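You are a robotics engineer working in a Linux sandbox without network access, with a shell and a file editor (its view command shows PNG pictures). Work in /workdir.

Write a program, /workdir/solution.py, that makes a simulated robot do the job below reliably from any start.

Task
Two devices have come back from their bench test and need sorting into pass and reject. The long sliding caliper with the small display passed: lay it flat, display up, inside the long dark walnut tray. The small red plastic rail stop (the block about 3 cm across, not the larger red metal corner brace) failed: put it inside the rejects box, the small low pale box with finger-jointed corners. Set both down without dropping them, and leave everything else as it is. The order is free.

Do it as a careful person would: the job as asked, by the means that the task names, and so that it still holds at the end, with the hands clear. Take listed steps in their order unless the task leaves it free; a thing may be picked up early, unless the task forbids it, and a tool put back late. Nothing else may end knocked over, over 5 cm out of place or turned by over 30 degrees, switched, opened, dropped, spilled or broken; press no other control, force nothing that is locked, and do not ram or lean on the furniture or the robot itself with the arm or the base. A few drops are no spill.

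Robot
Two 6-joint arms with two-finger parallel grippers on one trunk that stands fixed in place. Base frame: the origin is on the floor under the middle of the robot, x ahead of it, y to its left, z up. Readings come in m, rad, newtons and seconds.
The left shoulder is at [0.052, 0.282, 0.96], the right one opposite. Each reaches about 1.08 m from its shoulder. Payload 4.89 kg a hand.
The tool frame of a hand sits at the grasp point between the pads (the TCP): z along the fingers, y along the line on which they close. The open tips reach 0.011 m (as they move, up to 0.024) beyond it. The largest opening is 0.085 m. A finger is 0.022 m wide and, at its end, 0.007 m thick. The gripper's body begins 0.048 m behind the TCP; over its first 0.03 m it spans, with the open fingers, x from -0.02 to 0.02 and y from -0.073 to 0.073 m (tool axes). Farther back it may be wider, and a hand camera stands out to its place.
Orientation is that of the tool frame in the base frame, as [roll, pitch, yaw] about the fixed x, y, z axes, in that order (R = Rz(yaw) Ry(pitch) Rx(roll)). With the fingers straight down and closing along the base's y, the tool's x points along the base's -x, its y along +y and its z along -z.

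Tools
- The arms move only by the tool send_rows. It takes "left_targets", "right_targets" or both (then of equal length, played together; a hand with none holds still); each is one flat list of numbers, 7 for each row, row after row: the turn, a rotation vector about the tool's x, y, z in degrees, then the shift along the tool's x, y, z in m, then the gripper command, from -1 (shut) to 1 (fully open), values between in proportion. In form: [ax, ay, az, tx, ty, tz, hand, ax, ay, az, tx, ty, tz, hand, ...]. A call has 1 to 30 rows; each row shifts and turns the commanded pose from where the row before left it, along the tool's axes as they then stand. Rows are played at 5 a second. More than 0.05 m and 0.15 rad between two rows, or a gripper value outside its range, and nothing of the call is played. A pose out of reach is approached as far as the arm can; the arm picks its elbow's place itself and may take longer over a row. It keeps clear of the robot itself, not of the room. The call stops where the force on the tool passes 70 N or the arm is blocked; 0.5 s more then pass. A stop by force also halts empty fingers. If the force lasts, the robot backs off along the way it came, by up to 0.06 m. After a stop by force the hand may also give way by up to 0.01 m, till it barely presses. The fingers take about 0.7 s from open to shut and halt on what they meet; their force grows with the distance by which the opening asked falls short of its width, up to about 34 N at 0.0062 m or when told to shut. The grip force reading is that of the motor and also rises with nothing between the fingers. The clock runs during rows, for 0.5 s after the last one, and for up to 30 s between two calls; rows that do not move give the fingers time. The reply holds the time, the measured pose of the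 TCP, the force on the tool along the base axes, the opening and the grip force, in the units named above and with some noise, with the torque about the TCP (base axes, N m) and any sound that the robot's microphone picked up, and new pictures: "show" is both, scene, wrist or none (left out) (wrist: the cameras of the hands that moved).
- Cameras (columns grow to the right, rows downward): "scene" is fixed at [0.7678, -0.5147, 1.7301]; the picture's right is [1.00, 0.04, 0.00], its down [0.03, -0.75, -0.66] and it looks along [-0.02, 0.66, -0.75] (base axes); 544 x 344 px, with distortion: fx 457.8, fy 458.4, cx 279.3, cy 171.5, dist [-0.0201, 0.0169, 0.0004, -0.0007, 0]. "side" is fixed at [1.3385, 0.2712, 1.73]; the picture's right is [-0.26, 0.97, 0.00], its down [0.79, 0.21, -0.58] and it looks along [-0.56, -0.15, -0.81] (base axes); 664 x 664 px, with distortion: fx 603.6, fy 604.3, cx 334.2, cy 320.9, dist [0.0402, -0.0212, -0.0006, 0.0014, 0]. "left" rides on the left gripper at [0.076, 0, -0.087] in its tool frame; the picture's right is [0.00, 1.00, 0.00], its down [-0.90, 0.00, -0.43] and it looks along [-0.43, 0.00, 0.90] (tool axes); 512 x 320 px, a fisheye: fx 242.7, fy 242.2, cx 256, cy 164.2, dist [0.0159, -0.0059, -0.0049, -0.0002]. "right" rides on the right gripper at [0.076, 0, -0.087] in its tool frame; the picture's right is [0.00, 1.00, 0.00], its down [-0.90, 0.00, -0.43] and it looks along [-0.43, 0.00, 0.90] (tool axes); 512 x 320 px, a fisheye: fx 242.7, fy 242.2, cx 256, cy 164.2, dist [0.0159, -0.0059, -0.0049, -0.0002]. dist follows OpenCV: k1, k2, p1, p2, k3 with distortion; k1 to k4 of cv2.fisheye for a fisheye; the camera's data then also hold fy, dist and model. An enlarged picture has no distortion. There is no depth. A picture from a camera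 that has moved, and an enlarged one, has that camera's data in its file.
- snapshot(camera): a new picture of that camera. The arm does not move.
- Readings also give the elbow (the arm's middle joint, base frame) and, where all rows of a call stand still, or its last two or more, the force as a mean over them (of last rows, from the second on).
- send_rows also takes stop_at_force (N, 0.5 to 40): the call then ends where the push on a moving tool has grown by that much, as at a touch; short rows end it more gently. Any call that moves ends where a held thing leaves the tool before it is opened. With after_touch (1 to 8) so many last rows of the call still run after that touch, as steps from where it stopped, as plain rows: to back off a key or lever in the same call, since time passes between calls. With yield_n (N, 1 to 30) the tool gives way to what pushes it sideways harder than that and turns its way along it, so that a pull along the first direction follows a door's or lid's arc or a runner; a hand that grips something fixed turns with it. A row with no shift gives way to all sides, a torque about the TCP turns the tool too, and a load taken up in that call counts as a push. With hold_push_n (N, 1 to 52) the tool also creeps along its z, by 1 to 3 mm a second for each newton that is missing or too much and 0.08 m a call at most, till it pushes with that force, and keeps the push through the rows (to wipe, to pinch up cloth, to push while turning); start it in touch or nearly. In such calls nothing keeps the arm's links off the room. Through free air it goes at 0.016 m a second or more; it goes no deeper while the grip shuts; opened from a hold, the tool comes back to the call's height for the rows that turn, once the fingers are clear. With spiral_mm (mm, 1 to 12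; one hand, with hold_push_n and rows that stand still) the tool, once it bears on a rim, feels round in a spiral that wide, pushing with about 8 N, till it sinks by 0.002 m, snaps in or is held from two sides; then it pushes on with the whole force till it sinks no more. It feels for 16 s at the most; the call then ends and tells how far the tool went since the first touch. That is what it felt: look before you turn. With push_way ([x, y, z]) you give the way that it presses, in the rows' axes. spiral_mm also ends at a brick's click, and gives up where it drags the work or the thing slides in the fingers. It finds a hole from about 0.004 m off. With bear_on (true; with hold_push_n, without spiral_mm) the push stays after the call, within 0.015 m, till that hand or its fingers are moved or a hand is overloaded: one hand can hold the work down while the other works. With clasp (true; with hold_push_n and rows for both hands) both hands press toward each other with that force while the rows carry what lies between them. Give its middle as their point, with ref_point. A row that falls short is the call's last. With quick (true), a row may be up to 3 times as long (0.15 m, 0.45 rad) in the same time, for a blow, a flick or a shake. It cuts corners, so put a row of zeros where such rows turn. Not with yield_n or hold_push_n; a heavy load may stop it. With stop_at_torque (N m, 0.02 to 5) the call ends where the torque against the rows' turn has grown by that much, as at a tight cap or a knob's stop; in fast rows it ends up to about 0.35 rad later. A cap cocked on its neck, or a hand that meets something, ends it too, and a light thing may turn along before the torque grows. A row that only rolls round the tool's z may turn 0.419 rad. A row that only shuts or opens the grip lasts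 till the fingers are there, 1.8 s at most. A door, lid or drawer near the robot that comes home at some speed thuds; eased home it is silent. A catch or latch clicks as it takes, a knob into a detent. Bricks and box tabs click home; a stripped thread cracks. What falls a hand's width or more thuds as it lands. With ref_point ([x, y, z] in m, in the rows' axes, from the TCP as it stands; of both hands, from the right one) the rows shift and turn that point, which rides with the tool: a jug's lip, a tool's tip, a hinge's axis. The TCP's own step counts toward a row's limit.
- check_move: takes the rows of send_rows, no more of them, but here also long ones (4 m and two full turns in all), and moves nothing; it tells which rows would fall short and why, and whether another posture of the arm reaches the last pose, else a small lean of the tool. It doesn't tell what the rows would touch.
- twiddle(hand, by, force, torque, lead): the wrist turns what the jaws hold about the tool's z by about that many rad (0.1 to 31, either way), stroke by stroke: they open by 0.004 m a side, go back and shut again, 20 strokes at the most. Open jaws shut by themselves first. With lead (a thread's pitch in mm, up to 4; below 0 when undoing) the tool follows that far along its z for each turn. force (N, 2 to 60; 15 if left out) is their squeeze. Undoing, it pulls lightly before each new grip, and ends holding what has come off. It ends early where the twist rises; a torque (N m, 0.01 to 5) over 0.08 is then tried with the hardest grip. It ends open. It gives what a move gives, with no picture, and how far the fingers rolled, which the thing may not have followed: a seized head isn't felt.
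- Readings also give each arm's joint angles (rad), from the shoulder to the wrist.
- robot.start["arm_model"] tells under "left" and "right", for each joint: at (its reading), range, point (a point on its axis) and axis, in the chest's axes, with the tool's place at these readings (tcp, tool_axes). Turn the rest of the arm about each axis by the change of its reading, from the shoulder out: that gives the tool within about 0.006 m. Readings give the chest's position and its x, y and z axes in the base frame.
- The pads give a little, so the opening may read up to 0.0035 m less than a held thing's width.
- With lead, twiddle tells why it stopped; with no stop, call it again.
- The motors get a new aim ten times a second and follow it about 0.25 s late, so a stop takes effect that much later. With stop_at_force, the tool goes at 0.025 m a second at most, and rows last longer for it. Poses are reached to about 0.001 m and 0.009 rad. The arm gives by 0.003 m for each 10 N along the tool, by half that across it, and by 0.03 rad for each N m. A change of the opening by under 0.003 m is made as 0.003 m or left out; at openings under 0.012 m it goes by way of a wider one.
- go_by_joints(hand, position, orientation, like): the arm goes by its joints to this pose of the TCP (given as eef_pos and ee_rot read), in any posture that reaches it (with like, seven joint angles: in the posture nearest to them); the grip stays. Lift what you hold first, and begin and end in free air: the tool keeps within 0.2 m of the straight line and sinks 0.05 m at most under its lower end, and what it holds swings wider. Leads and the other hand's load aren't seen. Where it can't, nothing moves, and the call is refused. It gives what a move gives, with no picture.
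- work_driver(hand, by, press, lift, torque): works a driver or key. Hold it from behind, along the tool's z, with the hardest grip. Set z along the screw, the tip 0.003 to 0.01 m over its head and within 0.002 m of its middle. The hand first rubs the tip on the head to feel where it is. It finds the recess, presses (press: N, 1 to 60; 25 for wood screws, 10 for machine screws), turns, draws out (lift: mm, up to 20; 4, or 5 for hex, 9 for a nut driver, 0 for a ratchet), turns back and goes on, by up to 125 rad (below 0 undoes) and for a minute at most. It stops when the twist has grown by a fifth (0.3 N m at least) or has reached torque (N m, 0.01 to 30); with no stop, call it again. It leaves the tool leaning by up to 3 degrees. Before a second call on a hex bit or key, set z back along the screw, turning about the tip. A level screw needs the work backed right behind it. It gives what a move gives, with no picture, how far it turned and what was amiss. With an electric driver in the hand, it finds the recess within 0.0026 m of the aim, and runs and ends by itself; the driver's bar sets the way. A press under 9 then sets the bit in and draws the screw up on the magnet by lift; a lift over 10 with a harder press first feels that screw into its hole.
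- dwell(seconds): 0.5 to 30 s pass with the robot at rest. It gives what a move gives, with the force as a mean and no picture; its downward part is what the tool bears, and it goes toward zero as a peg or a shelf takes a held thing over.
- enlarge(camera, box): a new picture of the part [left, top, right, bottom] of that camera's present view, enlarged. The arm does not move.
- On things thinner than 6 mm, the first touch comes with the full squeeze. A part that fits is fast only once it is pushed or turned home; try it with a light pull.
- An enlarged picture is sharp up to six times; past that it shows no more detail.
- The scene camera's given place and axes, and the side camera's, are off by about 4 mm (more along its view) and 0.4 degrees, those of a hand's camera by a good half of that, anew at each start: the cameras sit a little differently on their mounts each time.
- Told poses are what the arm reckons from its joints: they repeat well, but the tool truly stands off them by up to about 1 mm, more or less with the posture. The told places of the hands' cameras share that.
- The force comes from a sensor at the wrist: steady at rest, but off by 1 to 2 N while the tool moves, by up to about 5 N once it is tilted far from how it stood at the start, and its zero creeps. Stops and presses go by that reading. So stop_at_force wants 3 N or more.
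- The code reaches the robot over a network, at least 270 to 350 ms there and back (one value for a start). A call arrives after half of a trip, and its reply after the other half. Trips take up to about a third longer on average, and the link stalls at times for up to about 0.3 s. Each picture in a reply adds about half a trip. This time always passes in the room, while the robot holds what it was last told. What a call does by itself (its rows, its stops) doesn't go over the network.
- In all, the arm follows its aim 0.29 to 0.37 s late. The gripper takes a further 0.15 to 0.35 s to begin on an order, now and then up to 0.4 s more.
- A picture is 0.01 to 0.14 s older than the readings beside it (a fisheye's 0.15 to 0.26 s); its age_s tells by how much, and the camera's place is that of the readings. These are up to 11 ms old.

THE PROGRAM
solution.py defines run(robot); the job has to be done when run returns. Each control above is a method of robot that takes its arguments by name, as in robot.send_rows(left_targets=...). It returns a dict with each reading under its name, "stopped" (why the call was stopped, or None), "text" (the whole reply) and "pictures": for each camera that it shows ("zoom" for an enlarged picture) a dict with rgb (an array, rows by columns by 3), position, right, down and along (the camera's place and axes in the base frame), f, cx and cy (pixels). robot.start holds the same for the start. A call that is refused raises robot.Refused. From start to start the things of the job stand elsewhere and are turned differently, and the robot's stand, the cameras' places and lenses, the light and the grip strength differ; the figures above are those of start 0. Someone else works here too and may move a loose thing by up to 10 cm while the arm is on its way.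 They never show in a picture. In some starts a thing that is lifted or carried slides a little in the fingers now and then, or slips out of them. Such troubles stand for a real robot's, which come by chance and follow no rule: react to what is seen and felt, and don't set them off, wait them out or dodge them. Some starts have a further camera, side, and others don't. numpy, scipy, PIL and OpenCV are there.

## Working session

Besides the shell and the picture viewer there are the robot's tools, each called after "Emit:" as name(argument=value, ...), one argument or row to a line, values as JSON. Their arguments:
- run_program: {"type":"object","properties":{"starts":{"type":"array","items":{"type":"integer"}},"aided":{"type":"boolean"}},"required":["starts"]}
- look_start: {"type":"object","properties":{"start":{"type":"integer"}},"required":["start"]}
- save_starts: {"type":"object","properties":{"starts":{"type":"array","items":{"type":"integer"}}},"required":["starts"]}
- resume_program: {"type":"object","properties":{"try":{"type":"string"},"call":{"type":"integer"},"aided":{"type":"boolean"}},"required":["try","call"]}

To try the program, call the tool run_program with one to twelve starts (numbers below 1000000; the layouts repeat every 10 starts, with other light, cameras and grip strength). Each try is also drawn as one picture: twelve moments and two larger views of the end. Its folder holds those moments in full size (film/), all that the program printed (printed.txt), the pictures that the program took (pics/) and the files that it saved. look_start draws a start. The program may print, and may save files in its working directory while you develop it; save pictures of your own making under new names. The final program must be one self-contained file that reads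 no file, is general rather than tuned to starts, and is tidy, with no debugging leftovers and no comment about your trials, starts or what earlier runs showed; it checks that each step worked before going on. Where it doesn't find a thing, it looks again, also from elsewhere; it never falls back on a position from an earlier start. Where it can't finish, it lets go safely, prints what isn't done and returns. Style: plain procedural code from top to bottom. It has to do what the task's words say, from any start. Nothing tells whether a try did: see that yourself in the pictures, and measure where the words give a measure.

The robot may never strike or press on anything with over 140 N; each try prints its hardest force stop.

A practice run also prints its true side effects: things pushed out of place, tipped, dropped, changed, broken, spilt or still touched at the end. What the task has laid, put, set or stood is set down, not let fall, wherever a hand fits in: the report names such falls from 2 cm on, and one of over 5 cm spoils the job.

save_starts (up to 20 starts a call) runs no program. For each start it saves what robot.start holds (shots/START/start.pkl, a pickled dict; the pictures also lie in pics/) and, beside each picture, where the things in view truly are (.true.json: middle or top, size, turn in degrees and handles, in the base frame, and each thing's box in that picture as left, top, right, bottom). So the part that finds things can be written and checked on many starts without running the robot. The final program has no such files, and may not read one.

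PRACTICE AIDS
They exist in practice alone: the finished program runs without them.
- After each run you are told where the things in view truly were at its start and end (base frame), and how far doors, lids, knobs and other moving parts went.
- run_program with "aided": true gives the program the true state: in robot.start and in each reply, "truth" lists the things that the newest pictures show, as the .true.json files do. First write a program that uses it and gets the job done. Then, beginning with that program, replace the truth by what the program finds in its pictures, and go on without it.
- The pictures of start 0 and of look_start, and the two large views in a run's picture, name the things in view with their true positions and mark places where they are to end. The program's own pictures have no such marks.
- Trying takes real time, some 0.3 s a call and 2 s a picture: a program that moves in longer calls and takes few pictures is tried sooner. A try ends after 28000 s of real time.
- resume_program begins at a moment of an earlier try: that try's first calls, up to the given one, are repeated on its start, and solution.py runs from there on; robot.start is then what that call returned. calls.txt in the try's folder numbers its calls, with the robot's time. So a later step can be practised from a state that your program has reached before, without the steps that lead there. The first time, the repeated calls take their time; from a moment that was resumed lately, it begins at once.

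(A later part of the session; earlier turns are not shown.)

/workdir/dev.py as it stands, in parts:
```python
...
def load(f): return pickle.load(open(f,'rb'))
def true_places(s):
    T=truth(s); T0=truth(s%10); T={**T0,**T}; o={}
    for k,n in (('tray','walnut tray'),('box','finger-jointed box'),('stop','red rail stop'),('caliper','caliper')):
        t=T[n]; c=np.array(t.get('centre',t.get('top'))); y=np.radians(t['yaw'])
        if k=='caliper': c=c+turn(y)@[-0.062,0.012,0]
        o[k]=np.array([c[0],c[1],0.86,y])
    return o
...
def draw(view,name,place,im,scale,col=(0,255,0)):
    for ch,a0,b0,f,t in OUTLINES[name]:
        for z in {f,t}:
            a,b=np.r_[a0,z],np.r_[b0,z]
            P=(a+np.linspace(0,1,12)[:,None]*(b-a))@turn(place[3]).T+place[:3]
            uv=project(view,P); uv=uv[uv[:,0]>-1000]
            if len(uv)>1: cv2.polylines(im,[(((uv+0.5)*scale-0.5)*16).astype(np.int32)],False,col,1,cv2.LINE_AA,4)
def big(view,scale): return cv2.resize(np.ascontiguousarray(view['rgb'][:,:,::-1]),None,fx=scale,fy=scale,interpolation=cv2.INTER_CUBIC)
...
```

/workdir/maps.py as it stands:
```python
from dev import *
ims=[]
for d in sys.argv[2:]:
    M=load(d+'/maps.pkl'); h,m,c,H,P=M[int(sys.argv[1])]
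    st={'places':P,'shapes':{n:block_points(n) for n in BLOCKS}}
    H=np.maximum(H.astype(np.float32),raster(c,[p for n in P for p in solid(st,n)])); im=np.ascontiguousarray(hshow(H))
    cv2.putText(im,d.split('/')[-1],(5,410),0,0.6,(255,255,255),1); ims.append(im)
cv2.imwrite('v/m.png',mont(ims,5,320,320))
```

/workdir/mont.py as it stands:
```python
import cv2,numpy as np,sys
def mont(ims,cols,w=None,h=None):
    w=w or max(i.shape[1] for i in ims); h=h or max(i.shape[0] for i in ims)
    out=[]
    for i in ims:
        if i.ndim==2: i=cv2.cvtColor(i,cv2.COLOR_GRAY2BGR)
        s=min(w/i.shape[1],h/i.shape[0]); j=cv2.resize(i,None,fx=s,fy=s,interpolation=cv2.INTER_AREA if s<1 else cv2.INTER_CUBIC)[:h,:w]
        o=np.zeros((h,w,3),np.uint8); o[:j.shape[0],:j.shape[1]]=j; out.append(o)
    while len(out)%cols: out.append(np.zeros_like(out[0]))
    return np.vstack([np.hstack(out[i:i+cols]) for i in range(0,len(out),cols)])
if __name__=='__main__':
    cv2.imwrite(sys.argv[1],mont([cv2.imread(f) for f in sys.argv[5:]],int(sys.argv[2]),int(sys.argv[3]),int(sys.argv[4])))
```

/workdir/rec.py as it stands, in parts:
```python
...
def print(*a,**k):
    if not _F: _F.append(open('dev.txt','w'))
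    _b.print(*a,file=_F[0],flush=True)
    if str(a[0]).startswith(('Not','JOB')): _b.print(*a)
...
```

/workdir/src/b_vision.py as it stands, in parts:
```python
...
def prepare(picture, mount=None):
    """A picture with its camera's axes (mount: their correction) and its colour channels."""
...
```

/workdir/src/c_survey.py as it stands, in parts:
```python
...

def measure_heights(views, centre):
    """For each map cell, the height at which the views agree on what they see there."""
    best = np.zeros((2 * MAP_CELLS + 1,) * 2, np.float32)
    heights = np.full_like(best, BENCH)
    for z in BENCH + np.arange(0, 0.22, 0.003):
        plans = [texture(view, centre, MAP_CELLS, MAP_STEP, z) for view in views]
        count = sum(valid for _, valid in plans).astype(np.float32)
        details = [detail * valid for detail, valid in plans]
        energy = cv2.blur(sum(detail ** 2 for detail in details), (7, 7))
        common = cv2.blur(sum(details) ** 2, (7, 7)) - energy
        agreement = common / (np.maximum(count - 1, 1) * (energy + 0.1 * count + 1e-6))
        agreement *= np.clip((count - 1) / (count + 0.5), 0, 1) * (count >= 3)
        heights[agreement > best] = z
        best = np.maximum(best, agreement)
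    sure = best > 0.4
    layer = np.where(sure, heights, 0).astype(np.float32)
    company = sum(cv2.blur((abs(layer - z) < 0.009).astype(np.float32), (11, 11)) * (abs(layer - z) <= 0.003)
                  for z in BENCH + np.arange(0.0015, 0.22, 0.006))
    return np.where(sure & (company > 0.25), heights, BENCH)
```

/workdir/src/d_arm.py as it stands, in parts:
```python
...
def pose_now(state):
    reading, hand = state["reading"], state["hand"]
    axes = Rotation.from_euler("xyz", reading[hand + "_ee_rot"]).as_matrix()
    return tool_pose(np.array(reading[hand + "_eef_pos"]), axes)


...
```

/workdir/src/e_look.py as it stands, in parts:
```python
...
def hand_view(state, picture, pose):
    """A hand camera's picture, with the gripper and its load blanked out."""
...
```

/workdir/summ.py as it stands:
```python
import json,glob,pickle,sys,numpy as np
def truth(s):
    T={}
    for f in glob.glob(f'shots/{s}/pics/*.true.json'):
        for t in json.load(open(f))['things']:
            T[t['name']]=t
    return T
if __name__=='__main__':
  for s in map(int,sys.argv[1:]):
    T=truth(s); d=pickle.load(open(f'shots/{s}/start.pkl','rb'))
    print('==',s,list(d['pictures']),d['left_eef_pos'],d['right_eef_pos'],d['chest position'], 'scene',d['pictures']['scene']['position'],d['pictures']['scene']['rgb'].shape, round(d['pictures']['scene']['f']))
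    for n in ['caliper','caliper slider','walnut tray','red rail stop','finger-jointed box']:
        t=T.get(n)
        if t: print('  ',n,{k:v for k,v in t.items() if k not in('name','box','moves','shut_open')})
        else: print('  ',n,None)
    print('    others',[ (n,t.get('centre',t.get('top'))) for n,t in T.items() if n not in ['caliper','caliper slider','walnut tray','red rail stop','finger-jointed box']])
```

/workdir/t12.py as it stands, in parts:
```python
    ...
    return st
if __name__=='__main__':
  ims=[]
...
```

View /workdir/v/m.png

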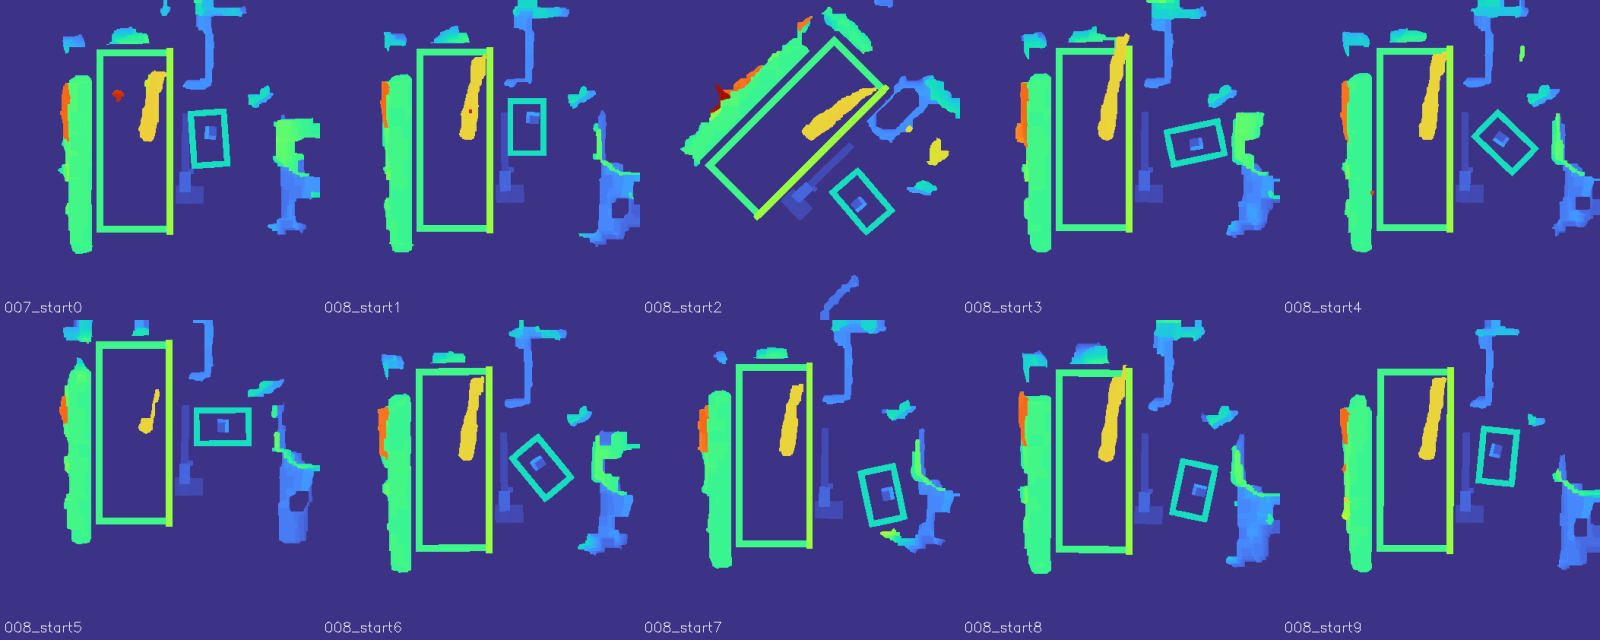

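Emit:
run_program(
  starts=[10,11,12,13,14,15,16,17,18,19],
  aided=true,
)

```text
start 10: the program ran to its end; ended at 266 s after 95 calls; force stops 0; side effects: none; picture: runs/009_start10/film.png
truly, at the start (base frame, m): caliper middle [0.858, 0.088, 0.863], turned 0.0 degrees; walnut tray middle [0.908, 0.232, 0.909], turned 0.0 degrees; red rail stop middle [0.676, -0.057, 0.875], turned -45.0 degrees; finger-jointed box top [0.91, 0.038, 0.865], turned -176.0 degrees; thin lath middle [0.714, -0.222, 0.866], turned 5.0 degrees; inner runner rail middle [0.795, -0.22, 0.89], slid to 0.0 (shut 0.0, open 0.14); drawer runner middle [0.796, -0.22, 0.89], turned -21.0 degrees; spruce slat middle [0.752, -0.27, 0.865], turned 13.0 degrees; stained rail middle [0.802, -0.178, 0.871], turned 0.0 degrees; small plywood box middle [0.735, 0.475, 0.96], turned 0.0 degrees; tapered strip middle [0.758, -0.33, 0.869], turned 6.0 degrees; squat block middle [0.885, -0.25, 0.873], turned 90.0 degrees; plywood beam middle [0.845, 0.372, 0.897], turned 0.0 degrees; caliper slider middle [0.796, 0.098, 0.868], slid to 0.016 (shut 0.0, open 0.135)
truly, at the end (base frame, m): caliper middle [0.855, 0.245, 0.87], turned -1.0 degrees; walnut tray middle [0.908, 0.232, 0.909], turned 0.0 degrees; red rail stop middle [0.924, 0.033, 0.88], turned -4.0 degrees; finger-jointed box top [0.91, 0.038, 0.865], turned -176.0 degrees; small plywood box middle [0.735, 0.475, 0.96], turned 0.0 degrees; thin lath middle [0.714, -0.222, 0.866], turned 5.0 degrees; spruce slat middle [0.752, -0.27, 0.865], turned 13.0 degrees
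truly, parts that move: inner runner rail slides from 0 (shut) to 140 (open) mm: 0 at the start, 0 to 0 on the way, 0 at the end; caliper slider slides from 0 (shut) to 135 (open) mm: 16 at the start, 16 to 16.3 on the way, 16.3 at the end
JOB stop True 160.3
JOB caliper True 257.4

start 11: the program ran to its end; ended at 276 s after 98 calls; force stops 0; side effects: none; picture: runs/009_start11/film.png
truly, at the start (base frame, m): caliper middle [0.858, 0.038, 0.863], turned 0.0 degrees; walnut tray middle [0.908, 0.182, 0.909], turned 0.0 degrees; red rail stop middle [0.635, -0.036, 0.875], turned -58.0 degrees; finger-jointed box top [0.938, -0.008, 0.865], turned -179.0 degrees; small plywood box middle [0.735, 0.425, 0.96], turned 0.0 degrees; plywood beam middle [0.845, 0.322, 0.897], turned 0.0 degrees; thin lath middle [0.714, -0.272, 0.866], turned 5.0 degrees; inner runner rail middle [0.795, -0.27, 0.89], slid to 0.0 (shut 0.0, open 0.14); drawer runner middle [0.796, -0.27, 0.89], turned -21.0 degrees; stained rail middle [0.802, -0.228, 0.871], turned 0.0 degrees; spruce slat middle [0.752, -0.32, 0.865], turned 13.0 degrees; caliper slider middle [0.796, 0.048, 0.868], slid to 0.016 (shut 0.0, open 0.135); tapered strip middle [0.758, -0.38, 0.869], turned 6.0 degrees
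truly, at the end (base frame, m): caliper middle [0.856, 0.195, 0.87], turned -1.0 degrees; walnut tray middle [0.908, 0.182, 0.909], turned 0.0 degrees; red rail stop middle [0.96, -0.005, 0.88], turned -81.0 degrees; finger-jointed box top [0.938, -0.008, 0.865], turned -179.0 degrees; small plywood box middle [0.735, 0.425, 0.96], turned 0.0 degrees; thin lath middle [0.714, -0.272, 0.866], turned 5.0 degrees
truly, parts that move: inner runner rail slides from 0 (shut) to 140 (open) mm: 0 at the start, 0 to 0 on the way, 0 at the end; caliper slider slides from 0 (shut) to 135 (open) mm: 16 at the start, 15.9 to 16 on the way, 15.9 at the end
JOB stop True 163.8
JOB caliper True 267.6

start 12: the program ran to its end; ended at 212 s after 75 calls; force stops 0; side effects: none; picture: runs/009_start12/film.png
truly, at the start (base frame, m): caliper middle [0.598, -0.615, 0.863], turned -45.0 degrees; walnut tray middle [0.736, -0.548, 0.909], turned -45.0 degrees; red rail stop middle [0.362, -0.547, 0.875], turned 161.0 degrees; finger-jointed box top [0.541, -0.72, 0.865], turned -139.0 degrees; caliper slider middle [0.561, -0.564, 0.868], slid to 0.016 (shut 0.0, open 0.135); finger-jointed box middle [0.541, -0.72, 0.89], turned -139.0 degrees; stained rail middle [0.372, -0.764, 0.871], turned -45.0 degrees; thin lath middle [0.278, -0.732, 0.866], turned -40.0 degrees; inner runner rail middle [0.336, -0.788, 0.89], slid to 0.0 (shut 0.0, open 0.14); drawer runner middle [0.337, -0.789, 0.89], turned -66.0 degrees; spruce slat middle [0.27, -0.793, 0.865], turned -32.0 degrees; small plywood box middle [0.785, -0.254, 0.96], turned -45.0 degrees; tapered strip middle [0.232, -0.84, 0.869], turned -39.0 degrees
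truly, at the end (base frame, m): caliper middle [0.698, -0.472, 0.87], turned -45.0 degrees; walnut tray middle [0.736, -0.548, 0.909], turned -45.0 degrees; red rail stop middle [0.539, -0.718, 0.88], turned 132.0 degrees; finger-jointed box top [0.541, -0.72, 0.865], turned -139.0 degrees; finger-jointed box middle [0.541, -0.72, 0.89], turned -139.0 degrees; stained rail middle [0.372, -0.764, 0.871], turned -45.0 degrees; thin lath middle [0.278, -0.732, 0.866], turned -40.0 degrees; inner runner rail middle [0.336, -0.788, 0.89], slid to 0.0 (shut 0.0, open 0.14); drawer runner middle [0.337, -0.789, 0.89], turned -66.0 degrees; caliper slider middle [0.662, -0.422, 0.874], slid to 0.0164 (shut 0.0, open 0.135); spruce slat middle [0.27, -0.793, 0.865], turned -32.0 degrees
truly, parts that move: caliper slider slides from 0 (shut) to 135 (open) mm: 16 at the start, 16 to 16.4 on the way, 16.4 at the end; inner runner rail slides from 0 (shut) to 140 (open) mm: 0 at the start, 0 to 0 on the way, 0 at the end
JOB stop True 106.4
JOB caliper True 204.1

start 13: the program ran to its end; ended at 258 s after 97 calls; force stops 0; side effects: none; picture: runs/009_start13/film.png
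truly, at the start (base frame, m): caliper middle [0.858, 0.088, 0.863], turned 0.0 degrees; walnut tray middle [0.908, 0.232, 0.909], turned 0.0 degrees; red rail stop middle [0.796, -0.04, 0.875], turned 114.0 degrees; finger-jointed box top [0.896, -0.035, 0.865], turned -79.0 degrees; thin lath middle [0.714, -0.222, 0.866], turned 5.0 degrees; spruce slat middle [0.752, -0.27, 0.865], turned 13.0 degrees; inner runner rail middle [0.795, -0.22, 0.89], slid to 0.0 (shut 0.0, open 0.14); drawer runner middle [0.796, -0.22, 0.89], turned -21.0 degrees; small plywood box middle [0.735, 0.475, 0.96], turned 0.0 degrees; stained rail middle [0.802, -0.178, 0.871], turned 0.0 degrees; tapered strip middle [0.758, -0.33, 0.869], turned 6.0 degrees
truly, at the end (base frame, m): caliper middle [0.856, 0.248, 0.87], turned 0.0 degrees; walnut tray middle [0.908, 0.232, 0.909], turned 0.0 degrees; red rail stop middle [0.892, -0.036, 0.88], turned 102.0 degrees; finger-jointed box top [0.896, -0.035, 0.865], turned -79.0 degrees; thin lath middle [0.714, -0.222, 0.866], turned 5.0 degrees; small plywood box middle [0.735, 0.475, 0.96], turned 0.0 degrees; spruce slat middle [0.752, -0.27, 0.865], turned 13.0 degrees
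truly, parts that move: inner runner rail slides from 0 (shut) to 140 (open) mm: 0 at the start, 0 to 0 on the way, 0 at the end; caliper slider slides from 0 (shut) to 135 (open) mm: 16 at the start, 15.9 to 16 on the way, 15.9 at the end
JOB stop True 147.6
JOB caliper True 249.2

start 14: the program ran to its end; ended at 216 s after 76 calls; force stops 0; side effects: none; picture: runs/009_start14/film.png
truly, at the start (base frame, m): caliper middle [0.858, 0.088, 0.863], turned 0.0 degrees; walnut tray middle [0.908, 0.232, 0.909], turned 0.0 degrees; red rail stop middle [0.766, -0.049, 0.875], turned -140.0 degrees; finger-jointed box top [0.897, -0.006, 0.865], turned 46.0 degrees; small plywood box middle [0.735, 0.475, 0.96], turned 0.0 degrees; thin lath middle [0.714, -0.222, 0.866], turned 5.0 degrees; inner runner rail middle [0.795, -0.22, 0.89], slid to 0.0 (shut 0.0, open 0.14); drawer runner middle [0.796, -0.22, 0.89], turned -21.0 degrees; spruce slat middle [0.752, -0.27, 0.865], turned 13.0 degrees; plywood beam middle [0.845, 0.372, 0.897], turned 0.0 degrees; stained rail middle [0.802, -0.178, 0.871], turned 0.0 degrees; caliper slider middle [0.796, 0.098, 0.868], slid to 0.016 (shut 0.0, open 0.135); tapered strip middle [0.758, -0.33, 0.869], turned 6.0 degrees
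truly, at the end (base frame, m): caliper middle [0.828, 0.259, 0.87], turned -1.0 degrees; walnut tray middle [0.908, 0.232, 0.909], turned 0.0 degrees; red rail stop middle [0.911, 0.0, 0.88], turned -54.0 degrees; finger-jointed box top [0.897, -0.006, 0.865], turned 46.0 degrees; small plywood box middle [0.735, 0.475, 0.96], turned 0.0 degrees; caliper slider middle [0.766, 0.27, 0.874], slid to 0.0163 (shut 0.0, open 0.135); thin lath middle [0.714, -0.222, 0.866], turned 5.0 degrees
truly, parts that move: inner runner rail slides from 0 (shut) to 140 (open) mm: 0 at the start, 0 to 0 on the way, 0 at the end; caliper slider slides from 0 (shut) to 135 (open) mm: 16 at the start, 16 to 16.3 on the way, 16.3 at the end
JOB stop True 102.9
JOB caliper True 207.6

start 15: the program ran to its end; ended at 273 s after 97 calls; force stops 0; side effects: none; picture: runs/009_start15/film.png
truly, at the start (base frame, m): caliper middle [0.858, 0.038, 0.863], turned 0.0 degrees; walnut tray middle [0.908, 0.182, 0.909], turned 0.0 degrees; red rail stop middle [0.817, -0.093, 0.875], turned 133.0 degrees; finger-jointed box top [0.92, -0.05, 0.865], turned 90.0 degrees; small plywood box middle [0.735, 0.425, 0.96], turned 0.0 degrees; plywood beam middle [0.845, 0.322, 0.897], turned 0.0 degrees; thin lath middle [0.714, -0.272, 0.866], turned 5.0 degrees; inner runner rail middle [0.795, -0.27, 0.89], slid to 0.0 (shut 0.0, open 0.14); drawer runner middle [0.796, -0.27, 0.89], turned -21.0 degrees; spruce slat middle [0.752, -0.32, 0.865], turned 13.0 degrees; caliper slider middle [0.796, 0.048, 0.868], slid to 0.016 (shut 0.0, open 0.135); stained rail middle [0.802, -0.228, 0.871], turned 0.0 degrees; tapered strip middle [0.758, -0.38, 0.869],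 turned 6.0 degrees
truly, at the end (base frame, m): caliper middle [0.831, 0.209, 0.869], turned -1.0 degrees; walnut tray middle [0.908, 0.182, 0.909], turned 0.0 degrees; red rail stop middle [0.917, -0.051, 0.88], turned 90.0 degrees; finger-jointed box top [0.92, -0.05, 0.865], turned 90.0 degrees; small plywood box middle [0.735, 0.425, 0.96], turned 0.0 degrees; thin lath middle [0.714, -0.272, 0.866], turned 5.0 degrees; caliper slider middle [0.769, 0.22, 0.874], slid to 0.0154 (shut 0.0, open 0.135)
truly, parts that move: inner runner rail slides from 0 (shut) to 140 (open) mm: 0 at the start, 0 to 0 on the way, 0 at the end; caliper slider slides from 0 (shut) to 135 (open) mm: 16 at the start, 15.4 to 16 on the way, 15.4 at the end
JOB stop True 155.9
JOB caliper True 263.6

start 16: the program ran to its end; ended at 221 s after 76 calls; force stops 0; side effects: none; picture: runs/009_start16/film.png
truly, at the start (base frame, m): caliper middle [0.858, 0.088, 0.863], turned 0.0 degrees; walnut tray middle [0.908, 0.232, 0.909], turned 0.0 degrees; red rail stop middle [0.705, 0.096, 0.875], turned -60.0 degrees; finger-jointed box top [0.884, 0.001, 0.865], turned -141.0 degrees; small plywood box middle [0.735, 0.475, 0.96], turned 0.0 degrees; thin lath middle [0.714, -0.222, 0.866], turned 5.0 degrees; plywood beam middle [0.845, 0.372, 0.897], turned 0.0 degrees
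truly, at the end (base frame, m): caliper middle [0.828, 0.258, 0.87], turned -1.0 degrees; walnut tray middle [0.908, 0.232, 0.909], turned 0.0 degrees; red rail stop middle [0.896, 0.009, 0.88], turned -60.0 degrees; finger-jointed box top [0.884, 0.001, 0.865], turned -141.0 degrees; small plywood box middle [0.735, 0.475, 0.96], turned 0.0 degrees; caliper slider middle [0.767, 0.269, 0.874], slid to 0.0163 (shut 0.0, open 0.135)
truly, parts that move: caliper slider slides from 0 (shut) to 135 (open) mm: 16 at the start, 16 to 16.3 on the way, 16.3 at the end; inner runner rail slides from 0 (shut) to 140 (open) mm: 0 at the start, 0 to 0 on the way, 0 at the end
JOB stop True 106.5
JOB caliper True 212.2

start 17: the program ran to its end; ended at 216 s after 76 calls; force stops 0; side effects: none; picture: runs/009_start17/film.png
truly, at the start (base frame, m): caliper middle [0.858, 0.088, 0.863], turned 0.0 degrees; walnut tray middle [0.908, 0.232, 0.909], turned 0.0 degrees; red rail stop middle [0.652, 0.067, 0.875], turned -164.0 degrees; finger-jointed box top [0.8, -0.052, 0.865], turned 12.0 degrees; thin lath middle [0.714, -0.222, 0.866], turned 5.0 degrees; small plywood box middle [0.735, 0.475, 0.96], turned 0.0 degrees; inner runner rail middle [0.795, -0.22, 0.89], slid to 0.0 (shut 0.0, open 0.14); spruce slat middle [0.752, -0.27, 0.865], turned 13.0 degrees; drawer runner middle [0.796, -0.22, 0.89], turned -21.0 degrees; stained rail middle [0.802, -0.178, 0.871], turned 0.0 degrees; finger-jointed box middle [0.8, -0.052, 0.89], turned 12.0 degrees; tapered strip middle [0.758, -0.33, 0.869], turned 6.0 degrees; plywood beam middle [0.845, 0.372, 0.897], turned 0.0 degrees; squat block middle [0.885, -0.25, 0.873], turned 90.0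 degrees; caliper slider middle [0.796, 0.098, 0.868], slid to 0.016 (shut 0.0, open 0.135)
truly, at the end (base frame, m): caliper middle [0.832, 0.26, 0.869], turned 0.0 degrees; walnut tray middle [0.908, 0.232, 0.909], turned 0.0 degrees; red rail stop middle [0.802, -0.063, 0.88], turned -168.0 degrees; finger-jointed box top [0.8, -0.052, 0.865], turned 12.0 degrees; small plywood box middle [0.735, 0.475, 0.96], turned 0.0 degrees; thin lath middle [0.714, -0.222, 0.866], turned 5.0 degrees; spruce slat middle [0.752, -0.27, 0.865], turned 13.0 degrees; caliper slider middle [0.77, 0.271, 0.874], slid to 0.0155 (shut 0.0, open 0.135)
truly, parts that move: inner runner rail slides from 0 (shut) to 140 (open) mm: 0 at the start, 0 to 0 on the way, 0 at the end; caliper slider slides from 0 (shut) to 135 (open) mm: 16 at the start, 15.5 to 16 on the way, 15.5 at the end
JOB stop True 102.2
JOB caliper True 206.8

start 18: the program ran to its end; ended at 223 s after 76 calls; force stops 0; side effects: none; picture: runs/009_start18/film.png
truly, at the start (base frame, m): caliper middle [0.858, 0.038, 0.863], turned 0.0 degrees; walnut tray middle [0.908, 0.182, 0.909], turned 0.0 degrees; red rail stop middle [0.708, -0.007, 0.875], turned -16.0 degrees; finger-jointed box top [0.828, -0.08, 0.865], turned 168.0 degrees; small plywood box middle [0.735, 0.425, 0.96], turned 0.0 degrees; thin lath middle [0.714, -0.272, 0.866], turned 5.0 degrees
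truly, at the end (base frame, m): caliper middle [0.832, 0.21, 0.87], turned -1.0 degrees; walnut tray middle [0.908, 0.182, 0.909], turned 0.0 degrees; red rail stop middle [0.826, -0.09, 0.88], turned -102.0 degrees; finger-jointed box top [0.828, -0.08, 0.865], turned 168.0 degrees; small plywood box middle [0.735, 0.425, 0.96], turned 0.0 degrees
truly, parts that move: caliper slider slides from 0 (shut) to 135 (open) mm: 16 at the start, 15.9 to 16 on the way, 15.9 at the end; inner runner rail slides from 0 (shut) to 140 (open) mm: 0 at the start, 0 to 0 on the way, 0 at the end
JOB stop True 106.6
JOB caliper True 213.8

start 19: the program ran to its end; ended at 270 s after 98 calls; force stops 0; side effects: none; picture: runs/009_start19/film.png
truly, at the start (base frame, m): caliper middle [0.908, 0.038, 0.863], turned 0.0 degrees; walnut tray middle [0.958, 0.182, 0.909], turned 0.0 degrees; red rail stop middle [0.814, -0.035, 0.875], turned -38.0 degrees; finger-jointed box top [0.964, -0.035, 0.865], turned 174.0 degrees; small plywood box middle [0.785, 0.425, 0.96], turned 0.0 degrees; thin lath middle [0.764, -0.272, 0.866], turned 5.0 degrees; plywood beam middle [0.895, 0.322, 0.897], turned 0.0 degrees; caliper slider middle [0.846, 0.048, 0.868], slid to 0.016 (shut 0.0, open 0.135); spruce slat middle [0.802, -0.32, 0.865], turned 13.0 degrees; inner runner rail middle [0.845, -0.27, 0.89], slid to 0.0 (shut 0.0, open 0.14); drawer runner middle [0.846, -0.27, 0.89], turned -21.0 degrees; stained rail middle [0.852, -0.228, 0.871], turned 0.0 degrees; tapered strip middle [0.808, -0.38, 0.869], turned 6.0 degrees
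truly, at the end (base frame, m): caliper middle [0.902, 0.195, 0.87], turned -1.0 degrees; walnut tray middle [0.958, 0.182, 0.909], turned 0.0 degrees; red rail stop middle [0.985, -0.045, 0.88], turned -3.0 degrees; finger-jointed box top [0.964, -0.035, 0.865], turned 175.0 degrees; small plywood box middle [0.785, 0.425, 0.96], turned 0.0 degrees; thin lath middle [0.764, -0.272, 0.866], turned 5.0 degrees
truly, parts that move: caliper slider slides from 0 (shut) to 135 (open) mm: 16 at the start, 16 to 16.4 on the way, 16.3 at the end; inner runner rail slides from 0 (shut) to 140 (open) mm: 0 at the start, 0 to 0 on the way, 0 at the end
JOB stop True 158.3
JOB caliper True 261.6
```

```bash
cd /workdir; cat > brief.py <<'E'
import sys,re
for d in sys.argv[1:]:
    out=[]
    for l in open(d+'/dev.txt'):
        w=l.split()
        if w[0] in('survey','close'): out.append(f"{w[0][0]}{w[1][:3]} {w[3] if w[:2]==['survey','stop'] else w[2]}")
        elif w[0]=='gripped': out.append('G'+w[1])
        elif w[0]=='set': out.append('SD '+re.findall(r'-?\d+\.\d*',l)[2])
        elif w[0]=='drop': out.append('via %.3f'%float(w[-1]))
        elif w[0]=='[truth':
            if not any(o.startswith('G') for o in out[-9:]): out.append('<'+' '.join(w[3:])+'>')
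        elif w[0]=='leg':
            if w[1]!='True': out.append(l.strip()[:40])
        elif w[0]=='[call' and 'changed by as much' in l: out.append('touch')
        elif w[0] in('plan','at'): pass
        else: out.append(l.strip()[:100])
    print(d.split('/')[-1],'|'.join(out))
E
python3 brief.py runs/009_start*; python3 maps.py -1 runs/009_start*
```

```text
009_start10 stra 0.25|sbox 0.38|scal 0.48|ssto 0.0013|<red rail stop [0.752, -0.1, 0.875] -45.0 0>|csto 1|stra 0.24|sbox 0.39|scal 0.52|ssto 0.0013|csto 0.0005|G0.0318|via 0.975|cbox 0.5|touch|SD -0.0003|cbox 0.39|JOB stop True 160.3|stra 0.28|sbox 0.42|scal 0.41|ssto 0.0016|ccal 0.4|<caliper [0.856, 0.088, 0.864] 0.0 0>|G0.0525|via 1.046|ctra 0.31|touch|SD -0.0002|ctra 0.26|ccal 0.6|JOB caliper True 257.4|cbox 0.4
009_start11 stra 0.26|sbox 0.47|scal 0.48|ssto 0.0007|<red rail stop [0.663, -0.095, 0.875] -56.0 0>|csto 1|stra 0.24|sbox 0.46|scal 0.5|ssto 0.0007|csto 0.0004|G0.0281|via 0.977|cbox 0.5|touch|SD -0.0002|cbox 0.47|JOB stop True 163.8|stra 0.27|sbox 0.49|scal 0.35|ssto 0.0035|ccal 0.44|G0.0525|via 1.047|ctra 0.28|touch|SD -0.0007|ctra 0.19|ccal 0.56|JOB caliper True 267.6|cbox 0.44
009_start12 stra 0.21|sbox 0.49|scal 0.49|ssto 0.0012|csto 0.0005|G0.0279|via 0.972|cbox 0.49|touch|SD -0.0001|cbox 0.55|JOB stop True 106.4|stra 0.27|sbox 0.51|scal 0.44|ssto 0.0018|ccal 0.56|G0.052|via 1.048|ctra 0.21|touch|SD -0.0009|ctra 0.25|ccal 0.58|JOB caliper True 204.1|cbox 0.55
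009_start13 stra 0.24|sbox 0.46|scal 0.54|ssto 0.001|<red rail stop [0.766, -0.09, 0.875] 116.0 0>|csto 1|stra 0.24|sbox 0.49|scal 0.55|ssto 0.0012|csto 0.0006|G0.032|via 0.972|cbox 0.41|touch|SD 0.0001|cbox 0.5|JOB stop True 147.6|stra 0.29|sbox 0.38|scal 0.44|ssto 0.0015|ccal 0.56|G0.052|via 1.047|ctra 0.32|touch|SD -0.0007|ctra 0.27|ccal 0.6|JOB caliper True 249.2|cbox 0.33
009_start14 stra 0.24|sbox 0.41|scal 0.54|ssto 0.0012|csto 0.0005|G0.0281|via 0.974|cbox 0.55|touch|SD 0.|cbox 0.4|JOB stop True 102.9|stra 0.28|sbox 0.49|scal 0.4|ssto 0.0027|ccal 0.57|<caliper [0.856, 0.088, 0.864] 0.0 0>|G0.0519|via 1.048|ctra 0.25|touch|SD -0.0008|ctra 0.32|ccal 0.54|JOB caliper True 207.6|cbox 0.43
009_start15 stra 0.24|sbox 0.44|scal 0.51|ssto 0.0008|<red rail stop [0.82, 0.0, 0.875] 131.0 0>|csto 1|stra 0.28|sbox 0.45|scal 0.5|ssto 0.0009|csto 0.0005|<red rail stop [0.818, 0.001, 0.875] 132.0 0>|G0.0321|via 0.973|cbox 0.4|touch|SD -0.0001|cbox 0.45|JOB stop True 155.9|stra 0.26|sbox 0.47|scal 0.4|ssto 0.0021|ccal 0.54|<caliper [0.86, 0.039, 0.864] 0.0 0>|G0.0521|via 1.048|ctra 0.25|touch|SD -0.0011|ctra 0.36|ccal 0.57|JOB caliper True 263.6|cbox 0.47
009_start16 stra 0.22|sbox 0.46|scal 0.53|ssto 0.0011|csto 0.0004|G0.028|via 1.008|cbox 0.48|touch|SD -0.0004|cbox 0.49|JOB stop True 106.5|stra 0.3|sbox 0.5|scal 0.39|ssto 0.0036|ccal 0.58|G0.0525|via 1.048|ctra 0.22|touch|SD -0.0012|ctra 0.38|ccal 0.54|JOB caliper True 212.2|cbox 0.45
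009_start17 stra 0.25|sbox 0.45|scal 0.48|ssto 0.0012|csto 0.0005|G0.032|via 0.970|cbox 0.43|touch|SD 0.0001|cbox 0.53|JOB stop True 102.2|stra 0.29|sbox 0.48|scal 0.42|ssto 0.0027|ccal 0.58|<caliper [0.86, 0.088, 0.864] 0.0 0>|G0.052|via 1.048|ctra 0.26|touch|SD -0.0012|ctra 0.35|ccal 0.58|JOB caliper True 206.8|cbox 0.29
009_start18 stra 0.21|sbox 0.47|scal 0.48|ssto 0.0009|csto 0.0004|G0.0279|via 0.972|cbox 0.38|touch|SD 0.0001|cbox 0.51|JOB stop True 106.6|stra 0.31|sbox 0.5|scal 0.38|ssto 0.0016|ccal 0.61|G0.0524|via 1.047|ctra 0.25|touch|SD -0.0008|ctra 0.35|ccal 0.54|JOB caliper True 213.8|cbox 0.43
009_start19 stra 0.23|sbox 0.44|scal 0.49|ssto 0.0009|<red rail stop [0.727, 0.007, 0.875] -30.0 0>|csto 1|stra 0.22|sbox 0.43|scal 0.47|ssto 0.0008|csto 0.0005|G0.0321|via 0.977|cbox 0.41|touch|SD 0.0002|cbox 0.49|JOB stop True 158.3|stra 0.25|sbox 0.44|scal 0.39|ssto 0.0015|ccal 0.54|<caliper [0.906, 0.038, 0.864] 0.0 0>|G0.0525|via 1.048|ctra 0.31|touch|SD -0.0012|ctra 0.31|ccal 0.61|JOB caliper True 261.6|cbox 0.39
```

View /workdir/v/m.png

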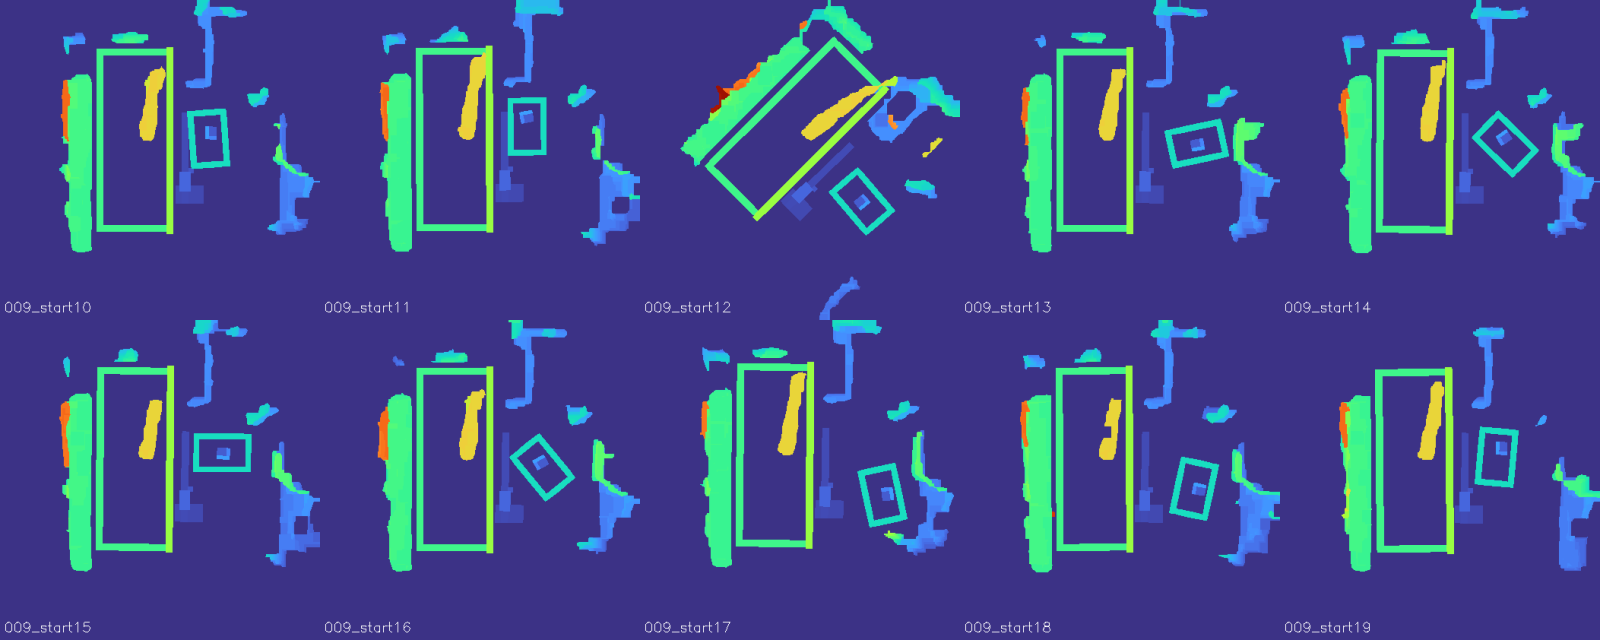

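```bash
cd /workdir; cat > slide.py <<'E'
from dev import *
for d in sys.argv[1:]:
    L=load(d+'/log.pkl'); out=[]; ref={}
    for i,(n,kw,o) in enumerate(L):
        if n!='send_rows': continue
        h='left' if 'left_targets' in kw else 'right'
        if kw[h+'_targets'][-1]>-0.99: ref={}; continue
        R=Rotation.from_euler('xyz',o[h+'_ee_rot']).as_matrix(); p=np.array(o[h+'_eef_pos'])
        for t in o.get('truth',[]):
            if t['name'] in('red rail stop','caliper') and np.linalg.norm(t['centre']-p)<0.09:
                q=(t['centre']-p)@R
                if t['name'] not in ref: ref[t['name']]=q; out.append(t['name'][:3]+' F%.0f:'%o[h+'_grip_force'])
                else: out.append('%.0f'%(1000*np.linalg.norm(q-ref[t['name']])))
    print(d.split('/')[-1],' '.join(out))
E
python3 slide.py runs/008_* runs/009_*
cat > t13.py <<'E'
from dev import *
ims=[]
for d,s in (('008',1),('008',2),('009',11),('009',16)):
    L=load(f'runs/{d}_start{s}/log.pkl'); M=load(f'runs/{d}_start{s}/maps.pkl'); h,m=M[-1][:2]
    S=[o for n,kw,o in L if n=='snapshot' and kw['camera']==h]
    for o in S[-5:-3]:
        v=prepare(o['pictures'][h],m); im=big(v,1.5); draw(v,'tray',true_places(s%10)['tray'],im,1.5); ims.append(im)
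cv2.imwrite('v/m.png',mont(ims[:6],2))
E
python3 t13.py
```

```text
008_start1 red F26: 1 1 1 1 0 cal F26: 1 1 1 1 1
008_start2 red F44: 0 1 1 1 cal F44: 0 1 1 1 1
008_start3 red F34: 1 1 1 1 cal F34: 1 0 0 0 1
008_start4 red F42: 1 0 1 1 cal F42: 0 0 1 1 0
008_start5 red F36: 1 1 1 1 cal F36: 1 1 1 0 1
008_start6 red F38: 0 1 1 1 cal F37: 1 0 0 1
008_start7 red F27: 1 0 1 1 cal F27: 0 1 0 0 1
008_start8 red F20: 1 1 1 1 cal F20: 1 1 1 1 1
008_start9 red F20: 1 0 1 1 cal F20: 1 1 1 1 1
009_start10 red F36: 1 1 1 cal F36: 1 cal F36: 1 1 1 1 1
009_start11 red F34: 1 1 1 0 1 cal F34: 1 1 1 1 1
009_start12 red F24: 0 1 0 1 cal F24: 1 1 1 1 1
009_start13 red F21: 0 1 0 1 cal F22: 1 1 0 1 1
009_start14 red F44: 1 1 1 1 cal F44: 0 1 1 1 1
009_start15 cal F33: red F33: 1 1 1 0 cal F32: 1 1 1 1 1
009_start16 red F40: 1 1 1 2 cal F38: 0 1 1 1 0
009_start17 red F30: 1 1 1 1 cal F31: 1 1 0 1 1
009_start18 red F39: 0 2 2 2 cal F38: 1 1 1 1 0
009_start19 red F40: 1 1 0 0 cal F39: 1 1 1 1 1
```

View /workdir/v/m.png

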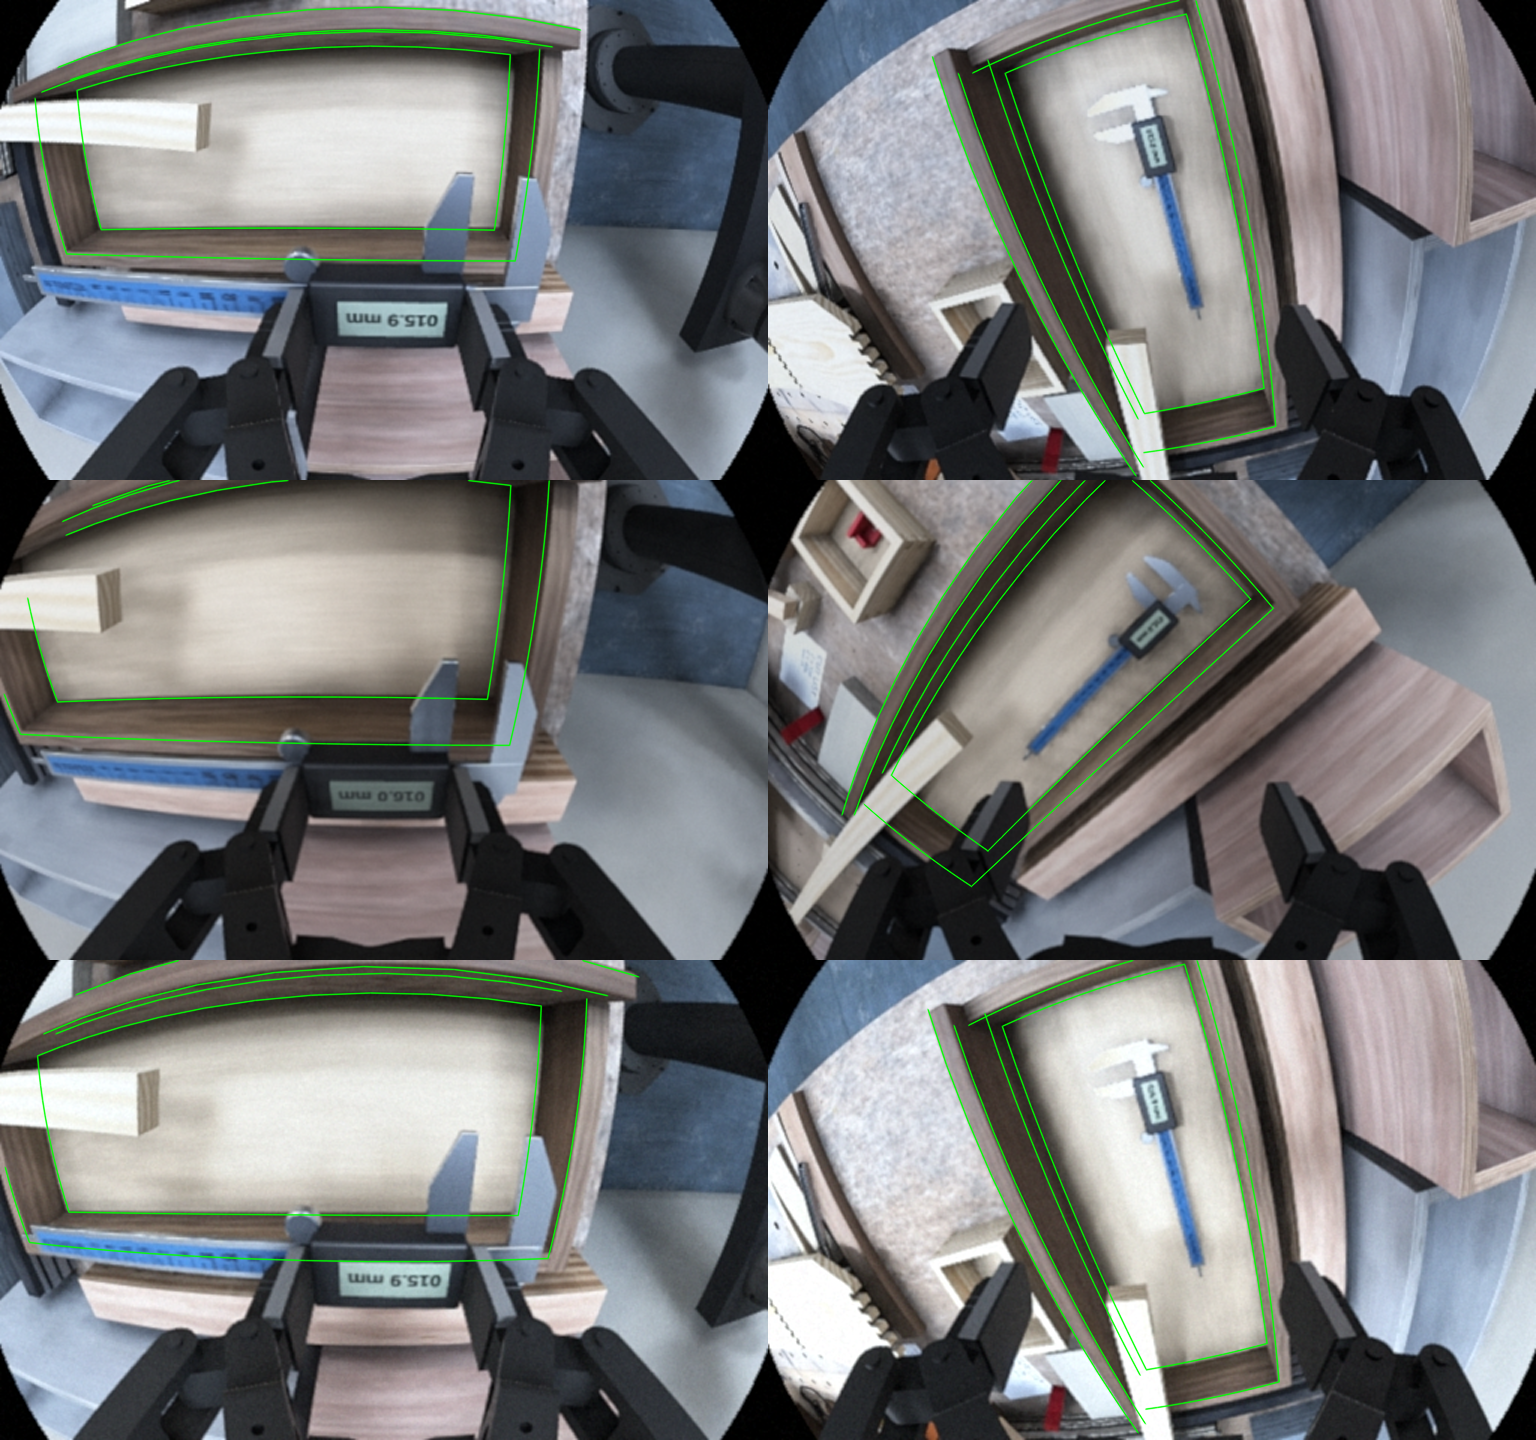

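```bash
cd /workdir; cat > t14.py <<'E'
from dev import *
from t12 import mkstate
import inspect
def surveys(d):
    L=load(d+'/log.pkl'); M=load(d+'/maps.pkl'); out=[]; cur=[]
    for i,(n,kw,o) in enumerate(L):
        if n=='snapshot' and kw['camera'] in('left','right'):
            if cur and (i-cur[-1][0]!=2): cur=[]
            cur.append((i,kw['camera'],o,L[i-1][2]))
            if len(cur)==8: out.append(cur); cur=[]
    return out,M
def views_of(sv,m):
    h=sv[0][1]; V=[]
    for i,_,o,r in sv:
        st={'hand':h,'reading':r,'mounts':{h:m},'load':[]}; V.append(hand_view(st,o['pictures'][h],pose_now(st)))
    return V
if __name__=='__main__':
  src=open('src/c_survey.py').read(); a=src.index('def measure_heights'); body=src[a:src.index('    sure = best > 0.4')]+'    return best, heights\n'
  exec(body)
  R={}
  for d in sys.argv[2:]:
    S,M=surveys(d); 
    if len(S)!=len(M): print(d,len(S),len(M)); continue
    for k in (0,len(S)-1):
        h,m,c,H,P=M[k]; b,hh=measure_heights(views_of(S[k],m),c); R[d,k>0]=(b.astype(np.float16),hh,c,P)
  pickle.dump(R,open(sys.argv[1],'wb'))
E
(python3 t14.py v/r1.pkl runs/007_start0 runs/008_* & python3 t14.py v/r2.pkl runs/009_*; wait); ls -la v/r?.pkl
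```

```text
Traceback (most recent call last):
  File "/workdir/t14.py", line 25, in <module>
    h,m,c,H,P=M[k]; b,hh=measure_heights(views_of(S[k],m),c); R[d,k>0]=(b.astype(np.float16),hh,c,P)
                                         ~~~~~~~~^^^^^^^^
  File "/workdir/t14.py", line 15, in views_of
    st={'hand':h,'reading':r,'mounts':{h:m},'load':[]}; V.append(hand_view(st,o['pictures'][h],pose_now(st)))
                                                                                               ~~~~~~~~^^^^
  File "<string>", line 372, in pose_now
KeyError: 'left_ee_rot'
Traceback (most recent call last):
  File "/workdir/t14.py", line 25, in <module>
    h,m,c,H,P=M[k]; b,hh=measure_heights(views_of(S[k],m),c); R[d,k>0]=(b.astype(np.float16),hh,c,P)
                                         ~~~~~~~~^^^^^^^^
  File "/workdir/t14.py", line 15, in views_of
    st={'hand':h,'reading':r,'mounts':{h:m},'load':[]}; V.append(hand_view(st,o['pictures'][h],pose_now(st)))
                                                                                               ~~~~~~~~^^^^
  File "<string>", line 372, in pose_now
KeyError: 'left_ee_rot'
ls: cannot access 'v/r?.pkl': No such file or directory
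```

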